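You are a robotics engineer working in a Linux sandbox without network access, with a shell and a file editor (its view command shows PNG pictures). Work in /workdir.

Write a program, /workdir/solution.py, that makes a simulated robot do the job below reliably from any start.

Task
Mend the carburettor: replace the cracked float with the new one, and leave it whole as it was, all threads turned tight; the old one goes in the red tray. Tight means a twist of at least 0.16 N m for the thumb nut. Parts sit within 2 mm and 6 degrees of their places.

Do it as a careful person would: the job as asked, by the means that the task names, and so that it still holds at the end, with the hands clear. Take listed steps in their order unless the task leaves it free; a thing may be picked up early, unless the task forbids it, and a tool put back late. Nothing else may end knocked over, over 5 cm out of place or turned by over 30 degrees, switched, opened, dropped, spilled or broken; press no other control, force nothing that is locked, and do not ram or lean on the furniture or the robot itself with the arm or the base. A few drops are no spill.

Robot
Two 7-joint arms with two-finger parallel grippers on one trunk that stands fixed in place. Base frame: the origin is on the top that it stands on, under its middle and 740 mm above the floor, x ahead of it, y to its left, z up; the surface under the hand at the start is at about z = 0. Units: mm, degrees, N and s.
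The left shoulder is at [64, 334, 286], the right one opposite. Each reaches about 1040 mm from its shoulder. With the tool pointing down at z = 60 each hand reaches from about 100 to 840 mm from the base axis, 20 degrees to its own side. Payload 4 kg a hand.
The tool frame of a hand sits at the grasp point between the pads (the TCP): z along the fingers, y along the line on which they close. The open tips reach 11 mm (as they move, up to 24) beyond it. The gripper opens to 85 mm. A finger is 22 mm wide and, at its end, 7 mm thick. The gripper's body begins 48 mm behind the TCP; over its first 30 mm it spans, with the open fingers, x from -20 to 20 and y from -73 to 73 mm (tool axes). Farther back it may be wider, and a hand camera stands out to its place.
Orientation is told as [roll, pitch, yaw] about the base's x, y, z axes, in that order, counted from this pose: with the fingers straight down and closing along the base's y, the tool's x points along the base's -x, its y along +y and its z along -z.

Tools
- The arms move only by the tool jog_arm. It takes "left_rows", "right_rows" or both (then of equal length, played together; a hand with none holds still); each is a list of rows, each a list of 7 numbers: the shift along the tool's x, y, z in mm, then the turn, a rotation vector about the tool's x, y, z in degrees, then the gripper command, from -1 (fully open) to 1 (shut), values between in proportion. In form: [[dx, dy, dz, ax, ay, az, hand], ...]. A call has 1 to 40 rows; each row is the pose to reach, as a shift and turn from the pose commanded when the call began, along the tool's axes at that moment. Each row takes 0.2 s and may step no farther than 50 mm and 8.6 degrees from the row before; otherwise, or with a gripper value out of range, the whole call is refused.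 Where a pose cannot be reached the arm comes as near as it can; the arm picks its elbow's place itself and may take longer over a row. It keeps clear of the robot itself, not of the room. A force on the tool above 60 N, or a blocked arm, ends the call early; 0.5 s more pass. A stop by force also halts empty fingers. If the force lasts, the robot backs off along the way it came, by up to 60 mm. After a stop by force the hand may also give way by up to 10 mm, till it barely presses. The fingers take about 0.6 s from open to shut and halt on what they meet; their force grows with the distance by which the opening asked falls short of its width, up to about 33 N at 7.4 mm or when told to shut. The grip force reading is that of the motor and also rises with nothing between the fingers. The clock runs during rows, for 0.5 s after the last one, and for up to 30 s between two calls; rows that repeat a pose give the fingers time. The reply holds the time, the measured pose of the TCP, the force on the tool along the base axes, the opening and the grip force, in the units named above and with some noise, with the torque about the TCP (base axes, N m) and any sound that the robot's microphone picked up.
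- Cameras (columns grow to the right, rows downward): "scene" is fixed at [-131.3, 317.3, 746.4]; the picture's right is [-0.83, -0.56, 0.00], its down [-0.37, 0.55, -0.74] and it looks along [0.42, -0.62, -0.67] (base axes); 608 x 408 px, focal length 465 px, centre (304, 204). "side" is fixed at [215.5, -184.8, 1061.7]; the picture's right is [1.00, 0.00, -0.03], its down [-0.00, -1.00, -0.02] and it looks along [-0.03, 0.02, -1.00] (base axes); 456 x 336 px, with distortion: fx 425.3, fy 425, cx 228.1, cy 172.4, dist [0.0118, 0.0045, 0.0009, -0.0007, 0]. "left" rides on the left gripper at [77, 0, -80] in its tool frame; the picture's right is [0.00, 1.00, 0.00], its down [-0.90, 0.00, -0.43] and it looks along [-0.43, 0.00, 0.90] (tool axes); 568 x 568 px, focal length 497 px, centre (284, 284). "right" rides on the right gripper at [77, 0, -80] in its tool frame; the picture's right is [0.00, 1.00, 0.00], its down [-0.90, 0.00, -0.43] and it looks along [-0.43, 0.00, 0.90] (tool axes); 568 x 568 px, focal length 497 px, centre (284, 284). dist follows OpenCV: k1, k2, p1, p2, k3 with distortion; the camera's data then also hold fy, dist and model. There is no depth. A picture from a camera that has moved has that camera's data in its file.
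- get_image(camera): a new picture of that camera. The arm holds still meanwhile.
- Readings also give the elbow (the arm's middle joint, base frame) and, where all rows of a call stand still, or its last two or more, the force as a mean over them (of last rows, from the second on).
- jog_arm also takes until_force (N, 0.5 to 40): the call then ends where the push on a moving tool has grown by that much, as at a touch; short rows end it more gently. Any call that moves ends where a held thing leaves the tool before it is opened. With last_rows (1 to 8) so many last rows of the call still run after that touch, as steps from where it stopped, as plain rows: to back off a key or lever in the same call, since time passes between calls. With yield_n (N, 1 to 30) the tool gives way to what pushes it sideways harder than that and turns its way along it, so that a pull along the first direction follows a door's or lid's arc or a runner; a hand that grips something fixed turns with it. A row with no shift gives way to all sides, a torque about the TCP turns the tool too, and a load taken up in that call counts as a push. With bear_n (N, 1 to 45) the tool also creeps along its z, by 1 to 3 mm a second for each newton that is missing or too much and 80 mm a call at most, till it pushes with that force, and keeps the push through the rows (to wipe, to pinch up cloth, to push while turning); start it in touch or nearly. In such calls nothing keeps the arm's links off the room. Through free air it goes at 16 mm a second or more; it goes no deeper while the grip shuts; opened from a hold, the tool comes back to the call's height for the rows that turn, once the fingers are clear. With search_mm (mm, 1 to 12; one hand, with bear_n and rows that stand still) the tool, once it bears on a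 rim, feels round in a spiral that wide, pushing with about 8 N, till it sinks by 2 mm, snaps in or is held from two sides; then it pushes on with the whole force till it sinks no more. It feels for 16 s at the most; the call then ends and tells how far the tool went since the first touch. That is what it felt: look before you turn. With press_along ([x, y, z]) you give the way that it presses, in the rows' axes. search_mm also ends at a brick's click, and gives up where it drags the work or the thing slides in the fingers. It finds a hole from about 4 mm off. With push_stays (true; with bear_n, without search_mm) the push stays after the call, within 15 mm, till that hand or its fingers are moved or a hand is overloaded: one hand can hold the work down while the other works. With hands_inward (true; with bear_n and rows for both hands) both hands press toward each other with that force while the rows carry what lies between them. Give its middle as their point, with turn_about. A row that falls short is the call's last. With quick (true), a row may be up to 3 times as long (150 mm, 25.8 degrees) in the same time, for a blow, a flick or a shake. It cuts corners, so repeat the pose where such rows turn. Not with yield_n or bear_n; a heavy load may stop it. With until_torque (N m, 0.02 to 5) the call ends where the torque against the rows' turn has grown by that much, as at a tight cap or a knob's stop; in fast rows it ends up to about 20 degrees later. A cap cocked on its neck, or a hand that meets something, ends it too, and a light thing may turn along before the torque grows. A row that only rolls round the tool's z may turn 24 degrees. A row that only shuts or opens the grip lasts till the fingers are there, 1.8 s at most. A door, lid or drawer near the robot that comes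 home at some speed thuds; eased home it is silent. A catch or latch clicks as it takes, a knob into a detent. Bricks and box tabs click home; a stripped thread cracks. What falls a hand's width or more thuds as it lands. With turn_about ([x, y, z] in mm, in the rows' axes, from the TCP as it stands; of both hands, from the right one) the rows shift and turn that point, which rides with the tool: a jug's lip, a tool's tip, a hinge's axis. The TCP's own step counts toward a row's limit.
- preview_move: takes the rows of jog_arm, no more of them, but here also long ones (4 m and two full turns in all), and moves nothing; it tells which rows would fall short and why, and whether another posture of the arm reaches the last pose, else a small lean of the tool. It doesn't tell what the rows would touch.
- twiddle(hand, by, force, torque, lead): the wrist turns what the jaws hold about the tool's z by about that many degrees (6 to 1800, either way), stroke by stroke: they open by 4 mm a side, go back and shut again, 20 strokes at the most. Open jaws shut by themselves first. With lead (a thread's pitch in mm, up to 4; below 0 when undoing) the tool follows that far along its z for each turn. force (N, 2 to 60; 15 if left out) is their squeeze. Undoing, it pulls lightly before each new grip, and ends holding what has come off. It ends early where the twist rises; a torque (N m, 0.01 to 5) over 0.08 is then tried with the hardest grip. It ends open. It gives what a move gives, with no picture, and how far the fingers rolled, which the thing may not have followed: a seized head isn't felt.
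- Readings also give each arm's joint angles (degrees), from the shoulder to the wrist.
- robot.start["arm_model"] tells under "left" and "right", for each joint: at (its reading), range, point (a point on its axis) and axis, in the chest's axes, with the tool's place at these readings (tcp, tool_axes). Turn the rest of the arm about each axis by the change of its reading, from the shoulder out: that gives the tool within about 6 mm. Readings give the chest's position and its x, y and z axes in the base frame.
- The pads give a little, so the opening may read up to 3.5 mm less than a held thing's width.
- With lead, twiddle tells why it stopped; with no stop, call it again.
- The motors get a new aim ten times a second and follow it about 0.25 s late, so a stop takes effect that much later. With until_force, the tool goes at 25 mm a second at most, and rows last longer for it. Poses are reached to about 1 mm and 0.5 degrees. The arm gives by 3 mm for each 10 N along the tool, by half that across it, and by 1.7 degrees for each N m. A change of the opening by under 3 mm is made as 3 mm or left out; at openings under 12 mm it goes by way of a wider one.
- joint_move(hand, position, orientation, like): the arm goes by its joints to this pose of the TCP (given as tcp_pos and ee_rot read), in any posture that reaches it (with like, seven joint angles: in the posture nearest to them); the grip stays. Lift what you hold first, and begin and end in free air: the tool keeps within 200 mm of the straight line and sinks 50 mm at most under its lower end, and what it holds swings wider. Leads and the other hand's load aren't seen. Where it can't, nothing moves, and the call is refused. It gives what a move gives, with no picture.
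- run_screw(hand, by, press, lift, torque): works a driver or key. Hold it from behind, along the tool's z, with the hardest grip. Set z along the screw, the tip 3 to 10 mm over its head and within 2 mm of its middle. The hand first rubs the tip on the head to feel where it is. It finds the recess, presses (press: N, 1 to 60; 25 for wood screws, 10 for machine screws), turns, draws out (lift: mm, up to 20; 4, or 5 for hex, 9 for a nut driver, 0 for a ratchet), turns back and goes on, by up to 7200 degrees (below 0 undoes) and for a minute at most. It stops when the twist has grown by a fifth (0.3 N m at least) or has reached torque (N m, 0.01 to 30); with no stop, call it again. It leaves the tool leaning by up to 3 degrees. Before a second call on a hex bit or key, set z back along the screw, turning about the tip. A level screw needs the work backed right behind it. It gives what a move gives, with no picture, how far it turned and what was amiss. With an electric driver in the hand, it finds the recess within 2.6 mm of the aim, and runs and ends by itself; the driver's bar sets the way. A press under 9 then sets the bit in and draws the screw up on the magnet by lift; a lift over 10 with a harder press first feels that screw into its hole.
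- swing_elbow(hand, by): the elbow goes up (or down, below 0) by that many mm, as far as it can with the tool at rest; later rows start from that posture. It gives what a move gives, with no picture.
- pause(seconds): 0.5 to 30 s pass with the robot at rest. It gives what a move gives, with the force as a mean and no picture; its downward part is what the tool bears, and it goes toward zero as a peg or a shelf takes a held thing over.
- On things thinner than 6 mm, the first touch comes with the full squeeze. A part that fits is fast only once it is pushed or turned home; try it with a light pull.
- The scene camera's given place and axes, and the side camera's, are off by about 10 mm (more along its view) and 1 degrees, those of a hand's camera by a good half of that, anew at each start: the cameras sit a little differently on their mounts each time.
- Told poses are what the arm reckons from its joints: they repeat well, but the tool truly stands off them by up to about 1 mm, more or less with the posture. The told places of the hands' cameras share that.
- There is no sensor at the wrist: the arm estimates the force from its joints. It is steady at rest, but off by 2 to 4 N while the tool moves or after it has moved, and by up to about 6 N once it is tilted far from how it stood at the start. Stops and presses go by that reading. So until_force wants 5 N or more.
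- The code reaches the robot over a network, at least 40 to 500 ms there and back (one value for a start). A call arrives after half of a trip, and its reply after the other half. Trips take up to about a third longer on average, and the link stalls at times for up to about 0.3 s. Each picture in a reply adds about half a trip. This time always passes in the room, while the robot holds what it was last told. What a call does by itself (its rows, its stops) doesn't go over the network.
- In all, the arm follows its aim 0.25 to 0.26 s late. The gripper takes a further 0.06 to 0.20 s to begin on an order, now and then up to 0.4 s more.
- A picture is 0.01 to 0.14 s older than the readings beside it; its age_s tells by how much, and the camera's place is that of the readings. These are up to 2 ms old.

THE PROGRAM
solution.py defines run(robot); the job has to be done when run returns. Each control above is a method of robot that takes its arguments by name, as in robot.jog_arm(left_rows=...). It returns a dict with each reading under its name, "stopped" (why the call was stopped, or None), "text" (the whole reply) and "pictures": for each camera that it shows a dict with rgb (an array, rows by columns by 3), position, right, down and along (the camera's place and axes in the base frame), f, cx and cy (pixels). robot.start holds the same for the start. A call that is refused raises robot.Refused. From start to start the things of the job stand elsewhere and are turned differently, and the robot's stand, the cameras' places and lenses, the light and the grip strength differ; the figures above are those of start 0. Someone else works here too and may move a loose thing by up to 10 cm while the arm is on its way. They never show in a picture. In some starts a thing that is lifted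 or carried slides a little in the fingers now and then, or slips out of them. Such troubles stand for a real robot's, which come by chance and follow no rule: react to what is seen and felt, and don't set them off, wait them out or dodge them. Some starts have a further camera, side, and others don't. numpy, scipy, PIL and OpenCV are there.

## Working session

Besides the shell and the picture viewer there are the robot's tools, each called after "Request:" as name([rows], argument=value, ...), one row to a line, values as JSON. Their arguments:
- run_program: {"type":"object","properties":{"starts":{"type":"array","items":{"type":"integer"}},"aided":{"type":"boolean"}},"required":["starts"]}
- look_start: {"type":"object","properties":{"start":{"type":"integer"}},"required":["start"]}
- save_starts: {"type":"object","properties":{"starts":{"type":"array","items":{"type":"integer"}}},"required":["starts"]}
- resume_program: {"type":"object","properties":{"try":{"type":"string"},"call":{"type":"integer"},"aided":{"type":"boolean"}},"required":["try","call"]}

Start 0 reads:
t: 0.0
left_tcp_pos: [456.5, -51.5, 367.7]
left_ee_rot: [0.0, 0.2, 0.0]
left_wrist_force: [0.1, 0.0, 0.0]
left_wrist_torque: [0.0, 0.02, 0.0]
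left_width: 85.3
left_finger_force: 0.1
left_joint angles: [46.8, 34.7, 7.5, 47.1, -4.4, 98.6, 138.7]
left_elbow: [228.0, 158.9, 631.0]
right_tcp_pos: [425.5, -600.3, 305.6]
right_ee_rot: [0.0, 0.0, 0.0]
right_wrist_force: [-0.2, -0.1, 0.1]
right_wrist_torque: [0.01, -0.02, 0.0]
right_width: 85.3
right_finger_force: 0.0
right_joint angles: [-23.1, 20.7, 19.8, 82.0, -7.0, 78.5, -136.8]
right_elbow: [196.0, -395.1, 678.9]
chest position: [-0.0, -0.0, 285.9]
chest axes: [[1.0, 0.0, 0.0], [0.0, 1.0, 0.0], [0.0, 0.0, 1.0]]
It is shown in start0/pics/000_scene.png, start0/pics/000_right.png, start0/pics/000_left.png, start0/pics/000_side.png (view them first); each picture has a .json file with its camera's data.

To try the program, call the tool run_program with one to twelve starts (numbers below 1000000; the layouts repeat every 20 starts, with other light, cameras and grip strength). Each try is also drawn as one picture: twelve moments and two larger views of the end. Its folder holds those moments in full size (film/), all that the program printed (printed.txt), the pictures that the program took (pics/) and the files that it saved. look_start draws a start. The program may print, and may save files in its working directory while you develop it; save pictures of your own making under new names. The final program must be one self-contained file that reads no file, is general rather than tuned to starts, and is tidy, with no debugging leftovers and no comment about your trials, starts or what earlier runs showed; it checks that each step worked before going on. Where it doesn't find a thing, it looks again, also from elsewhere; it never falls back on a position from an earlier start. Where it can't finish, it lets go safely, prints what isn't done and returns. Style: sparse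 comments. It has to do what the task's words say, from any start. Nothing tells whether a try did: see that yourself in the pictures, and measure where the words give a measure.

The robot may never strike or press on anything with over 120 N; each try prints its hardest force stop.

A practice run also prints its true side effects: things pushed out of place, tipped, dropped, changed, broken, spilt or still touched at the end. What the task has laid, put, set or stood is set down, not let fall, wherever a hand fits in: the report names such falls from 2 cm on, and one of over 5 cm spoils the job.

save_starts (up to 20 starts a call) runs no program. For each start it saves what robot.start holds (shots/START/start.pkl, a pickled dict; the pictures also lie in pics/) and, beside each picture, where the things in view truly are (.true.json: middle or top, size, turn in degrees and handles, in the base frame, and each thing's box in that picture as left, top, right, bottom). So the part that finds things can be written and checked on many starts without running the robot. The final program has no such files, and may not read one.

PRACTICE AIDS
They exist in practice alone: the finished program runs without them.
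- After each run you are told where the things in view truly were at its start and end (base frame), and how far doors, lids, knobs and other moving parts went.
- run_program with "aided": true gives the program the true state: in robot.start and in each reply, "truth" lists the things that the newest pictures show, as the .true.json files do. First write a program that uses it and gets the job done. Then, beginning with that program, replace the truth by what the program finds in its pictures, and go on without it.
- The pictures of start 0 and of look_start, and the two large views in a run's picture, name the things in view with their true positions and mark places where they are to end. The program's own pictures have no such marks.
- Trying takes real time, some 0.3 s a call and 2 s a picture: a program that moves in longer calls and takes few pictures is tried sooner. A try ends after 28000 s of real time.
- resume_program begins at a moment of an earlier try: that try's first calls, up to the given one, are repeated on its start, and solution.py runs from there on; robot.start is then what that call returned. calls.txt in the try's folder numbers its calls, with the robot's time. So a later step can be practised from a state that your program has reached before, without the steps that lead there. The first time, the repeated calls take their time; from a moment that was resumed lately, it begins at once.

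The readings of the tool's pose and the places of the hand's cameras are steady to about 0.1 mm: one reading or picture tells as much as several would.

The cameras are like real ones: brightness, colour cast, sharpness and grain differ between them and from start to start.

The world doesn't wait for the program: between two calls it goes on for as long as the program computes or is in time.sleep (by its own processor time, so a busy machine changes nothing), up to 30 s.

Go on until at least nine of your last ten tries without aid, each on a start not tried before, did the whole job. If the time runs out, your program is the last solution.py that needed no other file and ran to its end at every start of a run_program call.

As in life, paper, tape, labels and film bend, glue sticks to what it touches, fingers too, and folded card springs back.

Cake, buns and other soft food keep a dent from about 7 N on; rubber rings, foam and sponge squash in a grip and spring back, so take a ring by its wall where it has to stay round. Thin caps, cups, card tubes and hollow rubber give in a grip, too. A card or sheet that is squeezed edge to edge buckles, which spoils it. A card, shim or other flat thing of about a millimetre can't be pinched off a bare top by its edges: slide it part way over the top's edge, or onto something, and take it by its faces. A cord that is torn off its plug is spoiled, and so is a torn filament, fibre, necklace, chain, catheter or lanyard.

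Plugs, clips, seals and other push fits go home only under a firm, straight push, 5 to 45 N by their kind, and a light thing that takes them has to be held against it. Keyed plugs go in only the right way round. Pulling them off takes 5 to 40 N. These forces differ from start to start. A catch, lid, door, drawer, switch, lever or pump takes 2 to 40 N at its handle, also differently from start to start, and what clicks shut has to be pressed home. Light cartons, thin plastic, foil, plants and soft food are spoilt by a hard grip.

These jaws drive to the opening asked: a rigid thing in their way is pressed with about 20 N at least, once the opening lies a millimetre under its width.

```bash
cd /workdir; ls -laR . | head -50; cat start0/pics/*.json; python3 -V; nproc; free -g; pip list 2>/dev/null | head -50
```

```text
.:
total 16
drwxr-xr-x  4 agent agent 4096 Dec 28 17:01 .
drwxr-xr-x 22 root  root  4096 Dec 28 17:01 ..
drwxr-xr-x  2 agent agent 4096 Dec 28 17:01 pics
drwxr-xr-x  3 agent agent 4096 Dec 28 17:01 start0

./pics:
total 8
drwxr-xr-x 2 agent agent 4096 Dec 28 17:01 .
drwxr-xr-x 4 agent agent 4096 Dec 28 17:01 ..

./start0:
total 12
drwxr-xr-x 3 agent agent 4096 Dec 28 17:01 .
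drwxr-xr-x 4 agent agent 4096 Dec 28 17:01 ..
drwxr-xr-x 2 agent agent 4096 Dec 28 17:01 pics

./start0/pics:
total 1400
drwxr-xr-x 2 agent agent   4096 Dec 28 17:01 .
drwxr-xr-x 3 agent agent   4096 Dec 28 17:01 ..
-rw-r--r-- 1 agent agent    191 Jan  1  1970 000_left.json
-rw-r--r-- 1 agent agent 473682 Jan  1  1970 000_left.png
-rw-r--r-- 1 agent agent    193 Jan  1  1970 000_right.json
-rw-r--r-- 1 agent agent 308556 Jan  1  1970 000_right.png
-rw-r--r-- 1 agent agent    197 Jan  1  1970 000_scene.json
-rw-r--r-- 1 agent agent 374326 Jan  1  1970 000_scene.png
-rw-r--r-- 1 agent agent    274 Jan  1  1970 000_side.json
-rw-r--r-- 1 agent agent 244332 Jan  1  1970 000_side.png
{"position": [380.0, -51.2, 447.1], "right": [0.0009, 1.0, 0.0016], "down": [0.9046, -0.0015, 0.4263], "along": [0.4263, 0.001, -0.9046], "f": 496.6, "cx": 284.0, "cy": 284.0, "age_s": 0.046}{"position": [348.0, -600.1, 384.9], "right": [0.0001, 1.0, 0.0015], "down": [0.9034, -0.0007, 0.4289], "along": [0.4289, 0.0013, -0.9034], "f": 496.6, "cx": 284.0, "cy": 284.0, "age_s": 0.047}{"position": [-131.3, 317.3, 746.4], "right": [-0.8286, -0.5598, 0.0], "down": [-0.3741, 0.5538, -0.7439], "along": [0.4164, -0.6164, -0.6683], "f": 465.0, "cx": 304.0, "cy": 204.0, "age_s": 0.036}{"position": [215.5, -184.8, 1061.7], "right": [0.9996, 0.0, -0.0286], "down": [-0.0006, -0.9998, -0.021], "along": [-0.0286, 0.021, -0.9994], "f": 425.3, "cx": 228.1, "cy": 172.4, "fy": 425.0, "dist": [0.0118, 0.0045, 0.0009, -0.0007, 0], "model": "radial", "age_s": 0.031}Python 3.13.15
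2
               total        used        free      shared  buff/cache   available
Mem:               3           0           3           0           0           3
Swap:              0           0           0
```

View /workdir/start0/pics/000_scene.png

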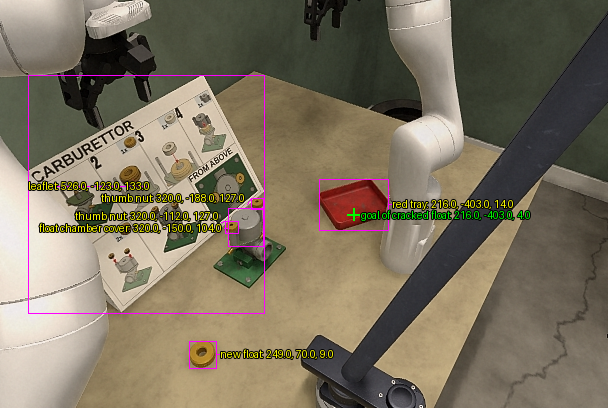

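View /workdir/start0/pics/000_right.png

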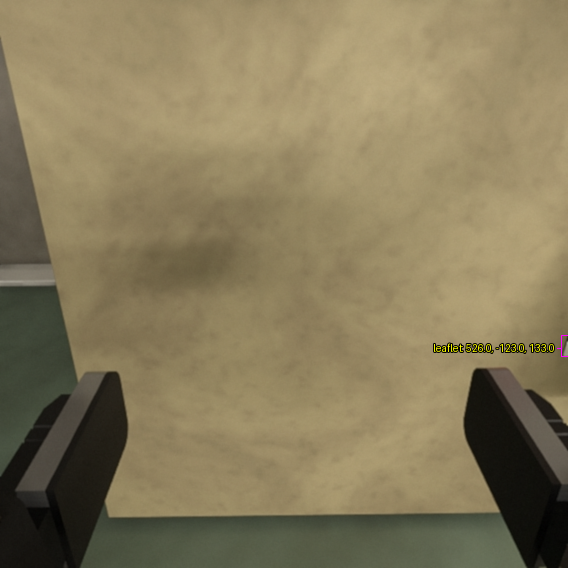

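View /workdir/start0/pics/000_left.png

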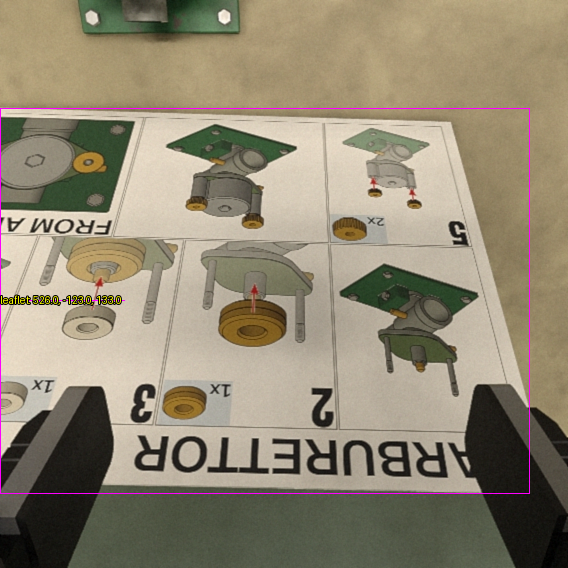

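View /workdir/start0/pics/000_side.png

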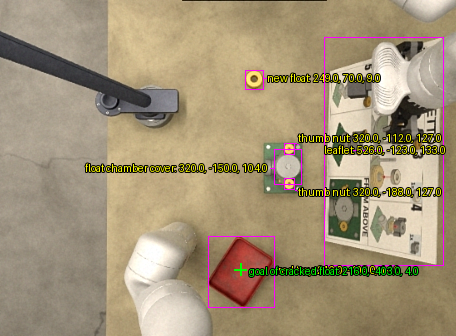

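Request:
save_starts(starts=[0,1,2,3,4,5,6,7,8,9,10,11,12,13,14,15,16,17,18,19])

```text
shots/0: start.pkl, pics/000_scene.true.json, pics/000_right.true.json, pics/000_left.true.json, pics/000_side.true.json
shots/1: start.pkl, pics/000_scene.true.json, pics/000_right.true.json, pics/000_left.true.json, pics/000_side.true.json
shots/2: start.pkl, pics/000_scene.true.json, pics/000_right.true.json, pics/000_left.true.json, pics/000_side.true.json
shots/3: start.pkl, pics/000_scene.true.json, pics/000_right.true.json, pics/000_left.true.json, pics/000_side.true.json
shots/4: start.pkl, pics/000_scene.true.json, pics/000_right.true.json, pics/000_left.true.json, pics/000_side.true.json
shots/5: start.pkl, pics/000_scene.true.json, pics/000_right.true.json, pics/000_left.true.json, pics/000_side.true.json
shots/6: start.pkl, pics/000_scene.true.json, pics/000_right.true.json, pics/000_left.true.json, pics/000_side.true.json
shots/7: start.pkl, pics/000_scene.true.json, pics/000_right.true.json, pics/000_left.true.json, pics/000_side.true.json
shots/8: start.pkl, pics/000_scene.true.json, pics/000_right.true.json, pics/000_left.true.json, pics/000_side.true.json
shots/9: start.pkl, pics/000_scene.true.json, pics/000_right.true.json, pics/000_left.true.json, pics/000_side.true.json
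shots/10: start.pkl, pics/000_scene.true.json, pics/000_right.true.json, pics/000_left.true.json, pics/000_side.true.json
shots/11: start.pkl, pics/000_scene.true.json, pics/000_right.true.json, pics/000_left.true.json, pics/000_side.true.json
shots/12: start.pkl, pics/000_scene.true.json, pics/000_right.true.json, pics/000_left.true.json, pics/000_side.true.json
shots/13: start.pkl, pics/000_scene.true.json, pics/000_right.true.json, pics/000_left.true.json, pics/000_side.true.json
shots/14: start.pkl, pics/000_scene.true.json, pics/000_right.true.json, pics/000_left.true.json, pics/000_side.true.json
shots/15: start.pkl, pics/000_scene.true.json, pics/000_right.true.json, pics/000_left.true.json, pics/000_side.true.json
shots/16: start.pkl, pics/000_scene.true.json, pics/000_right.true.json, pics/000_left.true.json, pics/000_side.true.json
shots/17: start.pkl, pics/000_scene.true.json, pics/000_right.true.json, pics/000_left.true.json, pics/000_side.true.json
shots/18: start.pkl, pics/000_scene.true.json, pics/000_right.true.json, pics/000_left.true.json, pics/000_side.true.json
shots/19: start.pkl, pics/000_scene.true.json, pics/000_right.true.json, pics/000_left.true.json, pics/000_side.true.json
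```

```bash
cd /workdir; ls -R shots | head -40; for f in shots/0/pics/*.true.json; do echo $f; cat $f; echo; done; python3 -c "
import numpy, scipy, cv2, PIL; print(numpy.__version__, scipy.__version__, cv2.__version__, PIL.__version__)"
```

```text
shots:
0
1
10
11
12
13
14
15
16
17
18
19
2
3
4
5
6
7
8
9

shots/0:
pics
start.pkl

shots/0/pics:
000_left.json
000_left.png
000_left.true.json
000_right.json
000_right.png
000_right.true.json
000_scene.json
000_scene.png
000_scene.true.json
000_side.json
000_side.png
000_side.true.json

shots/0/pics/000_left.true.json
{"time_s": 0.0, "things": [{"name": "new float", "centre": [249.0, 70.0, 9.0], "size": [44.0, 44.0, 18.0], "yaw": 170.0, "tilt": 0, "foot_top_z": [0.0, 18.0]}, {"name": "float chamber cover", "centre": [320.0, -150.0, 104.0], "size": [92.0, 56.0, 40.0], "yaw": -90.0, "tilt": 0, "foot_top_z": [84.0, 124.0]}, {"name": "thumb nut", "centre": [320.0, -112.0, 127.0], "size": [23.0, 23.0, 14.0], "yaw": -90.0, "tilt": 0, "foot_top_z": [120.0, 134.0]}, {"name": "thumb nut", "centre": [320.0, -188.0, 127.0], "size": [23.0, 23.0, 14.0], "yaw": -90.0, "tilt": 0, "foot_top_z": [120.0, 134.0]}, {"name": "red tray", "top": [216.0, -403.0, 4.0], "size": [132.0, 102.0], "yaw": -123.0}, {"name": "leaflet", "centre": [526.0, -123.0, 133.0], "size": [420.0, 193.0, 265.0], "yaw": -92.0, "tilt": 0, "foot_top_z": [0.0, 265.0], "box": [0, 108, 529, 493]}, {"name": "red tray", "centre": [216.0, -403.0, 14.0], "size": [140.0, 110.0, 28.0], "yaw": -123.0, "tilt": 0, "foot_top_z": [0.0, 28.0]}]}
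shots/0/pics/000_right.true.json
{"time_s": 0.0, "things": [{"name": "new float", "centre": [249.0, 70.0, 9.0], "size": [44.0, 44.0, 18.0], "yaw": 170.0, "tilt": 0, "foot_top_z": [0.0, 18.0]}, {"name": "float chamber cover", "centre": [320.0, -150.0, 104.0], "size": [92.0, 56.0, 40.0], "yaw": -90.0, "tilt": 0, "foot_top_z": [84.0, 124.0]}, {"name": "thumb nut", "centre": [320.0, -112.0, 127.0], "size": [23.0, 23.0, 14.0], "yaw": -90.0, "tilt": 0, "foot_top_z": [120.0, 134.0]}, {"name": "thumb nut", "centre": [320.0, -188.0, 127.0], "size": [23.0, 23.0, 14.0], "yaw": -90.0, "tilt": 0, "foot_top_z": [120.0, 134.0]}, {"name": "red tray", "top": [216.0, -403.0, 4.0], "size": [132.0, 102.0], "yaw": -123.0}, {"name": "leaflet", "centre": [526.0, -123.0, 133.0], "size": [420.0, 193.0, 265.0], "yaw": -92.0, "tilt": 0, "foot_top_z": [0.0, 265.0], "box": [561, 335, 568, 356]}, {"name": "red tray", "centre": [216.0, -403.0, 14.0], "size": [140.0, 110.0, 28.0], "yaw": -123.0, "tilt": 0, "foot_top_z": [0.0, 28.0]}]}
shots/0/pics/000_scene.true.json
{"time_s": 0.0, "things": [{"name": "new float", "centre": [249.0, 70.0, 9.0], "size": [44.0, 44.0, 18.0], "yaw": 170.0, "tilt": 0, "foot_top_z": [0.0, 18.0], "box": [189, 341, 216, 368]}, {"name": "float chamber cover", "centre": [320.0, -150.0, 104.0], "size": [92.0, 56.0, 40.0], "yaw": -90.0, "tilt": 0, "foot_top_z": [84.0, 124.0], "box": [228, 208, 263, 246]}, {"name": "thumb nut", "centre": [320.0, -112.0, 127.0], "size": [23.0, 23.0, 14.0], "yaw": -90.0, "tilt": 0, "foot_top_z": [120.0, 134.0], "box": [225, 221, 238, 233]}, {"name": "thumb nut", "centre": [320.0, -188.0, 127.0], "size": [23.0, 23.0, 14.0], "yaw": -90.0, "tilt": 0, "foot_top_z": [120.0, 134.0], "box": [251, 198, 263, 209]}, {"name": "red tray", "top": [216.0, -403.0,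 4.0], "size": [132.0, 102.0], "yaw": -123.0}, {"name": "leaflet", "centre": [526.0, -123.0, 133.0], "size": [420.0, 193.0, 265.0], "yaw": -92.0, "tilt": 0, "foot_top_z": [0.0, 265.0], "box": [28, 75, 264, 313]}, {"name": "red tray", "centre": [216.0, -403.0, 14.0], "size": [140.0, 110.0, 28.0], "yaw": -123.0, "tilt": 0, "foot_top_z": [0.0, 28.0], "box": [319, 179, 388, 230]}]}
shots/0/pics/000_side.true.json
{"time_s": 0.0, "things": [{"name": "new float", "centre": [249.0, 70.0, 9.0], "size": [44.0, 44.0, 18.0], "yaw": 170.0, "tilt": 0, "foot_top_z": [0.0, 18.0], "box": [245, 70, 263, 89]}, {"name": "float chamber cover", "centre": [320.0, -150.0, 104.0], "size": [92.0, 56.0, 40.0], "yaw": -90.0, "tilt": 0, "foot_top_z": [84.0, 124.0], "box": [274, 149, 301, 184]}, {"name": "thumb nut", "centre": [320.0, -112.0, 127.0], "size": [23.0, 23.0, 14.0], "yaw": -90.0, "tilt": 0, "foot_top_z": [120.0, 134.0], "box": [284, 143, 294, 154]}, {"name": "thumb nut", "centre": [320.0, -188.0, 127.0], "size": [23.0, 23.0, 14.0], "yaw": -90.0, "tilt": 0, "foot_top_z": [120.0, 134.0], "box": [284, 178, 294, 189]}, {"name": "red tray", "top": [216.0, -403.0, 4.0], "size": [132.0, 102.0], "yaw": -123.0}, {"name": "leaflet", "centre": [526.0, -123.0, 133.0], "size": [420.0, 193.0, 265.0], "yaw": -92.0, "tilt": 0, "foot_top_z": [0.0, 265.0], "box": [324, 37, 443, 265]}, {"name": "red tray", "centre": [216.0, -403.0, 14.0], "size": [140.0, 110.0, 28.0], "yaw": -123.0, "tilt": 0, "foot_top_z": [0.0, 28.0], "box": [208, 236, 274, 307]}]}
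2.3.5 1.16.1 4.12.0 12.3.0
```

```bash
cd /workdir; cat > dump.py <<'E'
import pickle, json, numpy as np, cv2
for s in range(20):
    st=pickle.load(open(f'shots/{s}/start.pkl','rb'))
    t=json.load(open(f'shots/{s}/pics/000_scene.true.json'))
    print(s, 'L',st['left_tcp_pos'],st['left_ee_rot'],'R',st['right_tcp_pos'],st['right_ee_rot'], list(st['pictures']))
    print('   ', '; '.join(f"{x['name']} {x.get('centre',x.get('top'))} {x['size']} {x['yaw']}" for x in t['things'] if 'centre' in x))
st=pickle.load(open(f'shots/0/start.pkl','rb'))
for k,v in st.items():
    if k!='pictures': print(k,v)
ims=[cv2.imread(f'shots/{s}/pics/000_scene.png') for s in range(20)]
print([i.shape for i in ims])
for k in range(2):
    ii=[cv2.resize(i,(608,408)) for i in ims[k*10:k*10+10]]+[np.zeros((408,608,3),np.uint8)]*2
    cv2.imwrite(f'pics/m{k}.png',np.vstack([np.hstack(ii[r*3:r*3+3]) for r in range(4)]))
E
python3 dump.py
```

```text
0 L [456.5, -51.5, 367.7] [0.0, 0.2, 0.0] R [425.5, -600.3, 305.6] [0.0, 0.0, 0.0] ['scene', 'right', 'left', 'side']
    new float [249.0, 70.0, 9.0] [44.0, 44.0, 18.0] 170.0; float chamber cover [320.0, -150.0, 104.0] [92.0, 56.0, 40.0] -90.0; thumb nut [320.0, -112.0, 127.0] [23.0, 23.0, 14.0] -90.0; thumb nut [320.0, -188.0, 127.0] [23.0, 23.0, 14.0] -90.0; leaflet [526.0, -123.0, 133.0] [420.0, 193.0, 265.0] -92.0; red tray [216.0, -403.0, 14.0] [140.0, 110.0, 28.0] -123.0
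1 L [459.9, -1.3, 392.9] [0.0, 0.0, 0.0] R [427.4, -646.0, 321.5] [0.0, 0.0, 0.2] ['scene', 'right', 'left', 'side']
    new float [221.0, 7.0, 9.0] [44.0, 44.0, 18.0] -51.0; float chamber cover [320.0, -150.0, 104.0] [92.0, 56.0, 40.0] -90.0; thumb nut [320.0, -112.0, 127.0] [23.0, 23.0, 14.0] -90.0; thumb nut [320.0, -188.0, 127.0] [23.0, 23.0, 14.0] -90.0; red tray [402.0, -443.0, 14.0] [140.0, 110.0, 28.0] -82.0; leaflet [650.0, -196.0, 133.0] [420.0, 193.0, 265.0] -74.0
2 L [538.1, 83.4, 306.6] [-0.1, -0.2, 0.2] R [438.5, -448.5, 354.7] [-0.1, -0.1, 0.0] ['scene', 'right', 'left', 'side']
    new float [321.0, 87.0, 9.0] [44.0, 44.0, 18.0] -22.0; float chamber cover [320.0, -100.0, 104.0] [92.0, 56.0, 40.0] -90.0; thumb nut [320.0, -62.0, 127.0] [23.0, 23.0, 14.0] -90.0; thumb nut [320.0, -138.0, 127.0] [23.0, 23.0, 14.0] -90.0; leaflet [590.0, -203.0, 133.0] [420.0, 193.0, 265.0] -84.0; red tray [298.0, -289.0, 14.0] [140.0, 110.0, 28.0] -124.0
3 L [459.3, 23.4, 404.6] [0.0, 0.0, 0.0] R [429.8, -456.7, 347.8] [-0.1, -0.1, 0.0] ['scene', 'right', 'left', 'side']
    new float [126.0, 51.0, 9.0] [44.0, 44.0, 18.0] 130.0; float chamber cover [270.0, -100.0, 104.0] [92.0, 56.0, 40.0] -90.0; thumb nut [270.0, -62.0, 127.0] [23.0, 23.0, 14.0] -90.0; thumb nut [270.0, -138.0, 127.0] [23.0, 23.0, 14.0] -90.0; leaflet [511.0, -204.0, 133.0] [420.0, 193.0, 265.0] -90.0; red tray [214.0, -349.0, 14.0] [140.0, 110.0, 28.0] -113.0
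4 L [439.0, 137.8, 342.4] [0.0, 0.0, 0.0] R [423.2, -178.5, 328.0] [0.1, 0.0, 0.1] ['scene', 'right', 'left', 'side']
    new float [469.0, -89.0, 9.0] [44.0, 44.0, 18.0] 24.0; float chamber cover [550.0, 20.0, 104.0] [92.0, 56.0, 40.0] 0.0; thumb nut [512.0, 20.0, 127.0] [23.0, 23.0, 14.0] 0.0; thumb nut [588.0, 20.0, 127.0] [23.0, 23.0, 14.0] 0.0; leaflet [495.0, 299.0, 133.0] [420.0, 193.0, 265.0] -9.0; red tray [725.0, -98.0, 14.0] [140.0, 110.0, 28.0] 6.0
5 L [539.5, -66.3, 303.2] [0.0, 0.0, 0.0] R [424.2, -599.3, 337.6] [0.0, -0.1, 0.0] ['scene', 'right', 'left', 'side']
    new float [406.0, -89.0, 9.0] [44.0, 44.0, 18.0] 109.0; float chamber cover [320.0, -200.0, 104.0] [92.0, 56.0, 40.0] -90.0; thumb nut [320.0, -162.0, 127.0] [23.0, 23.0, 14.0] -90.0; thumb nut [320.0, -238.0, 127.0] [23.0, 23.0, 14.0] -90.0; leaflet [584.0, -317.0, 133.0] [420.0, 193.0, 265.0] -96.0; red tray [230.0, -383.0, 14.0] [140.0, 110.0, 28.0] -107.0
6 L [435.5, 147.3, 339.9] [0.0, 0.0, 0.0] R [428.2, -168.9, 369.5] [0.0, 0.1, -0.1] ['scene', 'right', 'left', 'side']
    new float [172.0, 201.0, 9.0] [44.0, 44.0, 18.0] 154.0; float chamber cover [262.0, -21.0, 104.0] [92.0, 56.0, 40.0] -45.0; thumb nut [235.0, 6.0, 127.0] [23.0, 23.0, 14.0] -45.0; thumb nut [288.0, -48.0, 127.0] [23.0, 23.0, 14.0] -45.0; leaflet [505.0, 194.0, 133.0] [420.0, 193.0, 265.0] -26.0; red tray [311.0, -193.0, 14.0] [140.0, 110.0, 28.0] -72.0
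7 L [456.9, 51.0, 402.7] [0.0, 0.0, 0.0] R [311.3, -210.6, 407.2] [0.2, 0.0, 0.1] ['scene', 'right', 'left', 'side']
    new float [138.0, 60.0, 9.0] [44.0, 44.0, 18.0] 72.0; float chamber cover [270.0, -50.0, 104.0] [92.0, 56.0, 40.0] -90.0; thumb nut [270.0, -12.0, 127.0] [23.0, 23.0, 14.0] -90.0; thumb nut [270.0, -88.0, 127.0] [23.0, 23.0, 14.0] -90.0; leaflet [530.0, -60.0, 133.0] [420.0, 193.0, 265.0] -84.0; red tray [211.0, -281.0, 14.0] [140.0, 110.0, 28.0] -112.0
8 L [541.2, -44.5, 279.6] [-0.1, 0.0, -0.1] R [412.1, -427.2, 394.1] [0.0, 0.0, 0.0] ['scene', 'right', 'left', 'side']
    new float [236.0, 63.0, 9.0] [44.0, 44.0, 18.0] 14.0; float chamber cover [320.0, -150.0, 104.0] [92.0, 56.0, 40.0] -90.0; thumb nut [320.0, -112.0, 127.0] [23.0, 23.0, 14.0] -90.0; thumb nut [320.0, -188.0, 127.0] [23.0, 23.0, 14.0] -90.0; leaflet [623.0, -108.0, 133.0] [420.0, 193.0, 265.0] -110.0; red tray [294.0, -399.0, 14.0] [140.0, 110.0, 28.0] -115.0
9 L [348.9, 141.4, 405.0] [0.1, 0.0, 0.0] R [350.8, -136.7, 375.7] [0.1, -0.1, 0.1] ['scene', 'right', 'left', 'side']
    new float [466.0, -89.0, 9.0] [44.0, 44.0, 18.0] 101.0; float chamber cover [450.0, 20.0, 104.0] [92.0, 56.0, 40.0] 0.0; thumb nut [412.0, 20.0, 127.0] [23.0, 23.0, 14.0] 0.0; thumb nut [488.0, 20.0, 127.0] [23.0, 23.0, 14.0] 0.0; leaflet [386.0, 252.0, 133.0] [420.0, 193.0, 265.0] 15.0
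10 L [457.4, -46.2, 409.2] [0.0, 0.0, 0.0] R [434.7, -548.7, 318.6] [0.0, 0.0, 0.0] ['scene', 'right', 'left', 'side']
    new float [188.0, -110.0, 9.0] [44.0, 44.0, 18.0] 112.0; float chamber cover [320.0, -150.0, 104.0] [92.0, 56.0, 40.0] -90.0; thumb nut [320.0, -112.0, 127.0] [23.0, 23.0, 14.0] -90.0; thumb nut [320.0, -188.0, 127.0] [23.0, 23.0, 14.0] -90.0; leaflet [610.0, -99.0, 133.0] [420.0, 193.0, 265.0] -77.0; red tray [291.0, -430.0, 14.0] [140.0, 110.0, 28.0] -114.0
11 L [356.9, 119.5, 377.7] [0.0, -0.1, 0.0] R [423.4, -179.2, 308.4] [0.0, 0.0, 0.0] ['scene', 'right', 'left', 'side']
    new float [715.0, 145.0, 9.0] [44.0, 44.0, 18.0] 84.0; float chamber cover [550.0, -20.0, 104.0] [92.0, 56.0, 40.0] -180.0; thumb nut [588.0, -20.0, 127.0] [23.0, 23.0, 14.0] -180.0; thumb nut [512.0, -20.0, 127.0] [23.0, 23.0, 14.0] -180.0; red tray [300.0, -113.0, 14.0] [140.0, 110.0, 28.0] 161.0; leaflet [647.0, -285.0, 133.0] [420.0, 193.0, 265.0] -175.0
12 L [458.9, -29.8, 390.1] [0.0, 0.0, 0.0] R [327.7, -322.0, 400.4] [0.0, 0.0, 0.0] ['scene', 'right', 'left', 'side']
    new float [236.0, -34.0, 9.0] [44.0, 44.0, 18.0] 54.0; float chamber cover [320.0, -100.0, 104.0] [92.0, 56.0, 40.0] -90.0; thumb nut [320.0, -62.0, 127.0] [23.0, 23.0, 14.0] -90.0; thumb nut [320.0, -138.0, 127.0] [23.0, 23.0, 14.0] -90.0; leaflet [574.0, -198.0, 133.0] [420.0, 193.0, 265.0] -74.0; red tray [326.0, -327.0, 14.0] [140.0, 110.0, 28.0] -97.0
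13 L [435.5, 147.8, 327.7] [-0.1, -0.1, 0.1] R [432.5, -156.9, 355.6] [0.1, 0.0, 0.0] ['scene', 'right', 'left', 'side']
    new float [601.0, 18.0, 9.0] [44.0, 44.0, 18.0] 151.0; float chamber cover [450.0, 20.0, 104.0] [92.0, 56.0, 40.0] 0.0; thumb nut [412.0, 20.0, 127.0] [23.0, 23.0, 14.0] 0.0; thumb nut [488.0, 20.0, 127.0] [23.0, 23.0, 14.0] 0.0; leaflet [395.0, 334.0, 133.0] [420.0, 193.0, 265.0] -4.0
14 L [351.3, 134.5, 393.9] [0.0, 0.0, 0.0] R [420.6, -186.1, 376.7] [0.0, 0.0, 0.0] ['scene', 'right', 'left', 'side']
    new float [774.0, -14.0, 9.0] [44.0, 44.0, 18.0] 38.0; float chamber cover [500.0, 30.0, 104.0] [92.0, 56.0, 40.0] 180.0; thumb nut [538.0, 30.0, 127.0] [23.0, 23.0, 14.0] 180.0; thumb nut [462.0, 30.0, 127.0] [23.0, 23.0, 14.0] 180.0; leaflet [462.0, -303.0, 133.0] [420.0, 193.0, 265.0] 173.0; red tray [347.0, -54.0, 14.0] [140.0, 110.0, 28.0] -157.0
15 L [542.6, -16.5, 279.3] [-0.1, 0.0, -0.1] R [358.5, -514.2, 356.5] [0.0, 0.0, 0.0] ['scene', 'right', 'left', 'side']
    new float [327.0, 95.0, 9.0] [44.0, 44.0, 18.0] -63.0; float chamber cover [270.0, -150.0, 104.0] [92.0, 56.0, 40.0] -90.0; thumb nut [270.0, -112.0, 127.0] [23.0, 23.0, 14.0] -90.0; thumb nut [270.0, -188.0, 127.0] [23.0, 23.0, 14.0] -90.0; leaflet [567.0, -157.0, 133.0] [420.0, 193.0, 265.0] -93.0; red tray [364.0, -368.0, 14.0] [140.0, 110.0, 28.0] -79.0
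16 L [537.5, 81.2, 335.1] [0.0, 0.0, 0.0] R [357.4, -288.8, 370.4] [-0.1, -0.1, 0.1] ['scene', 'right', 'left', 'side']
    new float [251.0, 92.0, 9.0] [44.0, 44.0, 18.0] -137.0; float chamber cover [270.0, -50.0, 104.0] [92.0, 56.0, 40.0] -90.0; thumb nut [270.0, -12.0, 127.0] [23.0, 23.0, 14.0] -90.0; thumb nut [270.0, -88.0, 127.0] [23.0, 23.0, 14.0] -90.0; leaflet [579.0, -113.0, 133.0] [420.0, 193.0, 265.0] -75.0; red tray [252.0, -328.0, 14.0] [140.0, 110.0, 28.0] -63.0
17 L [459.8, -13.3, 373.0] [0.0, 0.0, 0.0] R [354.6, -292.7, 364.0] [0.0, 0.0, 0.0] ['scene', 'right', 'left', 'side']
    new float [253.0, 32.0, 9.0] [44.0, 44.0, 18.0] -66.0; float chamber cover [270.0, -100.0, 104.0] [92.0, 56.0, 40.0] -90.0; thumb nut [270.0, -62.0, 127.0] [23.0, 23.0, 14.0] -90.0; thumb nut [270.0, -138.0, 127.0] [23.0, 23.0, 14.0] -90.0; leaflet [582.0, -55.0, 133.0] [420.0, 193.0, 265.0] -87.0; red tray [246.0, -250.0, 14.0] [140.0, 110.0, 28.0] -99.0
18 L [542.1, -39.3, 304.3] [0.0, 0.0, 0.0] R [429.4, -414.5, 397.0] [-0.1, 0.0, 0.1] ['scene', 'right', 'left', 'side']
    new float [416.0, 7.0, 9.0] [44.0, 44.0, 18.0] -109.0; float chamber cover [370.0, -150.0, 104.0] [92.0, 56.0, 40.0] -90.0; thumb nut [370.0, -112.0, 127.0] [23.0, 23.0, 14.0] -90.0; thumb nut [370.0, -188.0, 127.0] [23.0, 23.0, 14.0] -90.0; leaflet [674.0, -108.0, 133.0] [420.0, 193.0, 265.0] -71.0; red tray [346.0, -368.0, 14.0] [140.0, 110.0, 28.0] -101.0
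19 L [355.6, 122.8, 400.7] [0.0, 0.0, 0.0] R [357.9, -115.2, 370.8] [0.0, 0.0, 0.1] ['scene', 'right', 'left', 'side']
    new float [378.0, -20.0, 9.0] [44.0, 44.0, 18.0] 159.0; float chamber cover [550.0, 20.0, 104.0] [92.0, 56.0, 40.0] 0.0; thumb nut [512.0, 20.0, 127.0] [23.0, 23.0, 14.0] 0.0; thumb nut [588.0, 20.0, 127.0] [23.0, 23.0, 14.0] 0.0; leaflet [452.0, 224.0, 133.0] [420.0, 193.0, 265.0] -14.0
stopped None
text t: 0.0
left_tcp_pos: [456.5, -51.5, 367.7]
left_ee_rot: [0.0, 0.2, 0.0]
left_wrist_force: [0.1, 0.0, 0.0]
left_wrist_torque: [0.0, 0.02, 0.0]
left_width: 85.3
left_finger_force: 0.1
left_joint angles: [46.8, 34.7, 7.5, 47.1, -4.4, 98.6, 138.7]
left_elbow: [228.0, 158.9, 631.0]
right_tcp_pos: [425.5, -600.3, 305.6]
right_ee_rot: [0.0, 0.0, 0.0]
right_wrist_force: [-0.2, -0.1, 0.1]
right_wrist_torque: [0.01, -0.02, 0.0]
right_width: 85.3
right_finger_force: 0.0
right_joint angles: [-23.1, 20.7, 19.8, 82.0, -7.0, 78.5, -136.8]
right_elbow: [196.0, -395.1, 678.9]
chest position: [-0.0, -0.0, 285.9]
chest axes: [[1.0, 0.0, 0.0], [0.0, 1.0, 0.0], [0.0, 0.0, 1.0]]
t 0.0
left_tcp_pos [456.5, -51.5, 367.7]
left_ee_rot [0.0, 0.2, 0.0]
left_wrist_force [0.1, 0.0, 0.0]
left_wrist_torque [0.0, 0.02, 0.0]
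left_width 85.3
left_finger_force 0.1
left_joint angles [46.8, 34.7, 7.5, 47.1, -4.4, 98.6, 138.7]
left_elbow [228.0, 158.9, 631.0]
right_tcp_pos [425.5, -600.3, 305.6]
right_ee_rot [0.0, 0.0, 0.0]
right_wrist_force [-0.2, -0.1, 0.1]
right_wrist_torque [0.01, -0.02, 0.0]
right_width 85.3
right_finger_force 0.0
right_joint angles [-23.1, 20.7, 19.8, 82.0, -7.0, 78.5, -136.8]
right_elbow [196.0, -395.1, 678.9]
chest position [-0.0, -0.0, 285.9]
chest axes [[1.0, 0.0, 0.0], [0.0, 1.0, 0.0], [0.0, 0.0, 1.0]]
arm_model {'left': {'at': [46.84, 34.66, 7.53, 47.09, -4.41, 98.59, 138.74], 'range': [[-175.0, 175.0], [-126.0, 126.0], [-175.0, 175.0], [2.0, 145.0], [-175.0, 175.0], [-117.0, 117.0], [-175.0, 175.0]], 'point': [[60.0, 330.0, -128.3], [63.9, 333.7, 0.0], [150.4, 250.8, 173.1], [228.1, 158.7, 345.7], [378.9, 17.9, 375.8], [457.6, -51.4, 391.4], [457.0, -51.5, 224.0]], 'axis': [[0.0, 0.0, -1.0], [0.7294, 0.684, 0.0], [0.389, -0.4148, 0.8226], [0.6494, 0.7568, 0.0745], [0.7434, -0.6524, 0.1471], [0.6598, 0.7515, -0.0016], [-0.0028, 0.0003, -1.0]], 'slides': [False, False, False, False, False, False, False], 'tcp': [456.6, -51.4, 81.9], 'tool_axes': [[-1.0, 0.0004, 0.0028], [0.0004, 1.0, 0.0003], [-0.0028, 0.0003, -1.0]]}, 'right': {'at': [-23.14, 20.7, 19.82, 82.03, -7.03, 78.48, -136.79], 'range': [[-175.0, 175.0], [-126.0, 126.0], [-175.0, 175.0], [2.0, 145.0], [-175.0, 175.0], [-117.0, 117.0], [-175.0, 175.0]], 'point': [[60.0, -330.0, -128.3], [57.9, -334.9, 0.0], [123.8, -370.0, 196.8], [196.4, -394.5, 392.9], [349.5, -529.6, 350.5], [425.3, -600.5, 329.3], [425.5, -600.3, 161.8]], 'axis': [[0.0, 0.0, 1.0], [0.393, 0.9196, 0.0], [-0.3251, 0.1389, -0.9354], [0.6613, 0.7405, -0.1199], [-0.7145, 0.6705, 0.1998], [0.6843, 0.7292, 0.0], [0.0, -0.0001, 1.0]], 'slides': [False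, False, False, False, False, False, False], 'tcp': [425.5, -600.3, 19.8], 'tool_axes': [[-1.0, -0.0006, 0.0], [-0.0006, 1.0, 0.0001], [0.0, 0.0001, -1.0]]}}
[(408, 608, 3), (408, 608, 3), (408, 608, 3), (408, 608, 3), (408, 608, 3), (408, 608, 3), (408, 608, 3), (408, 608, 3), (408, 608, 3), (408, 608, 3), (408, 608, 3), (408, 608, 3), (408, 608, 3), (408, 608, 3), (408, 608, 3), (408, 608, 3), (408, 608, 3), (408, 608, 3), (408, 608, 3), (408, 608, 3)]
```

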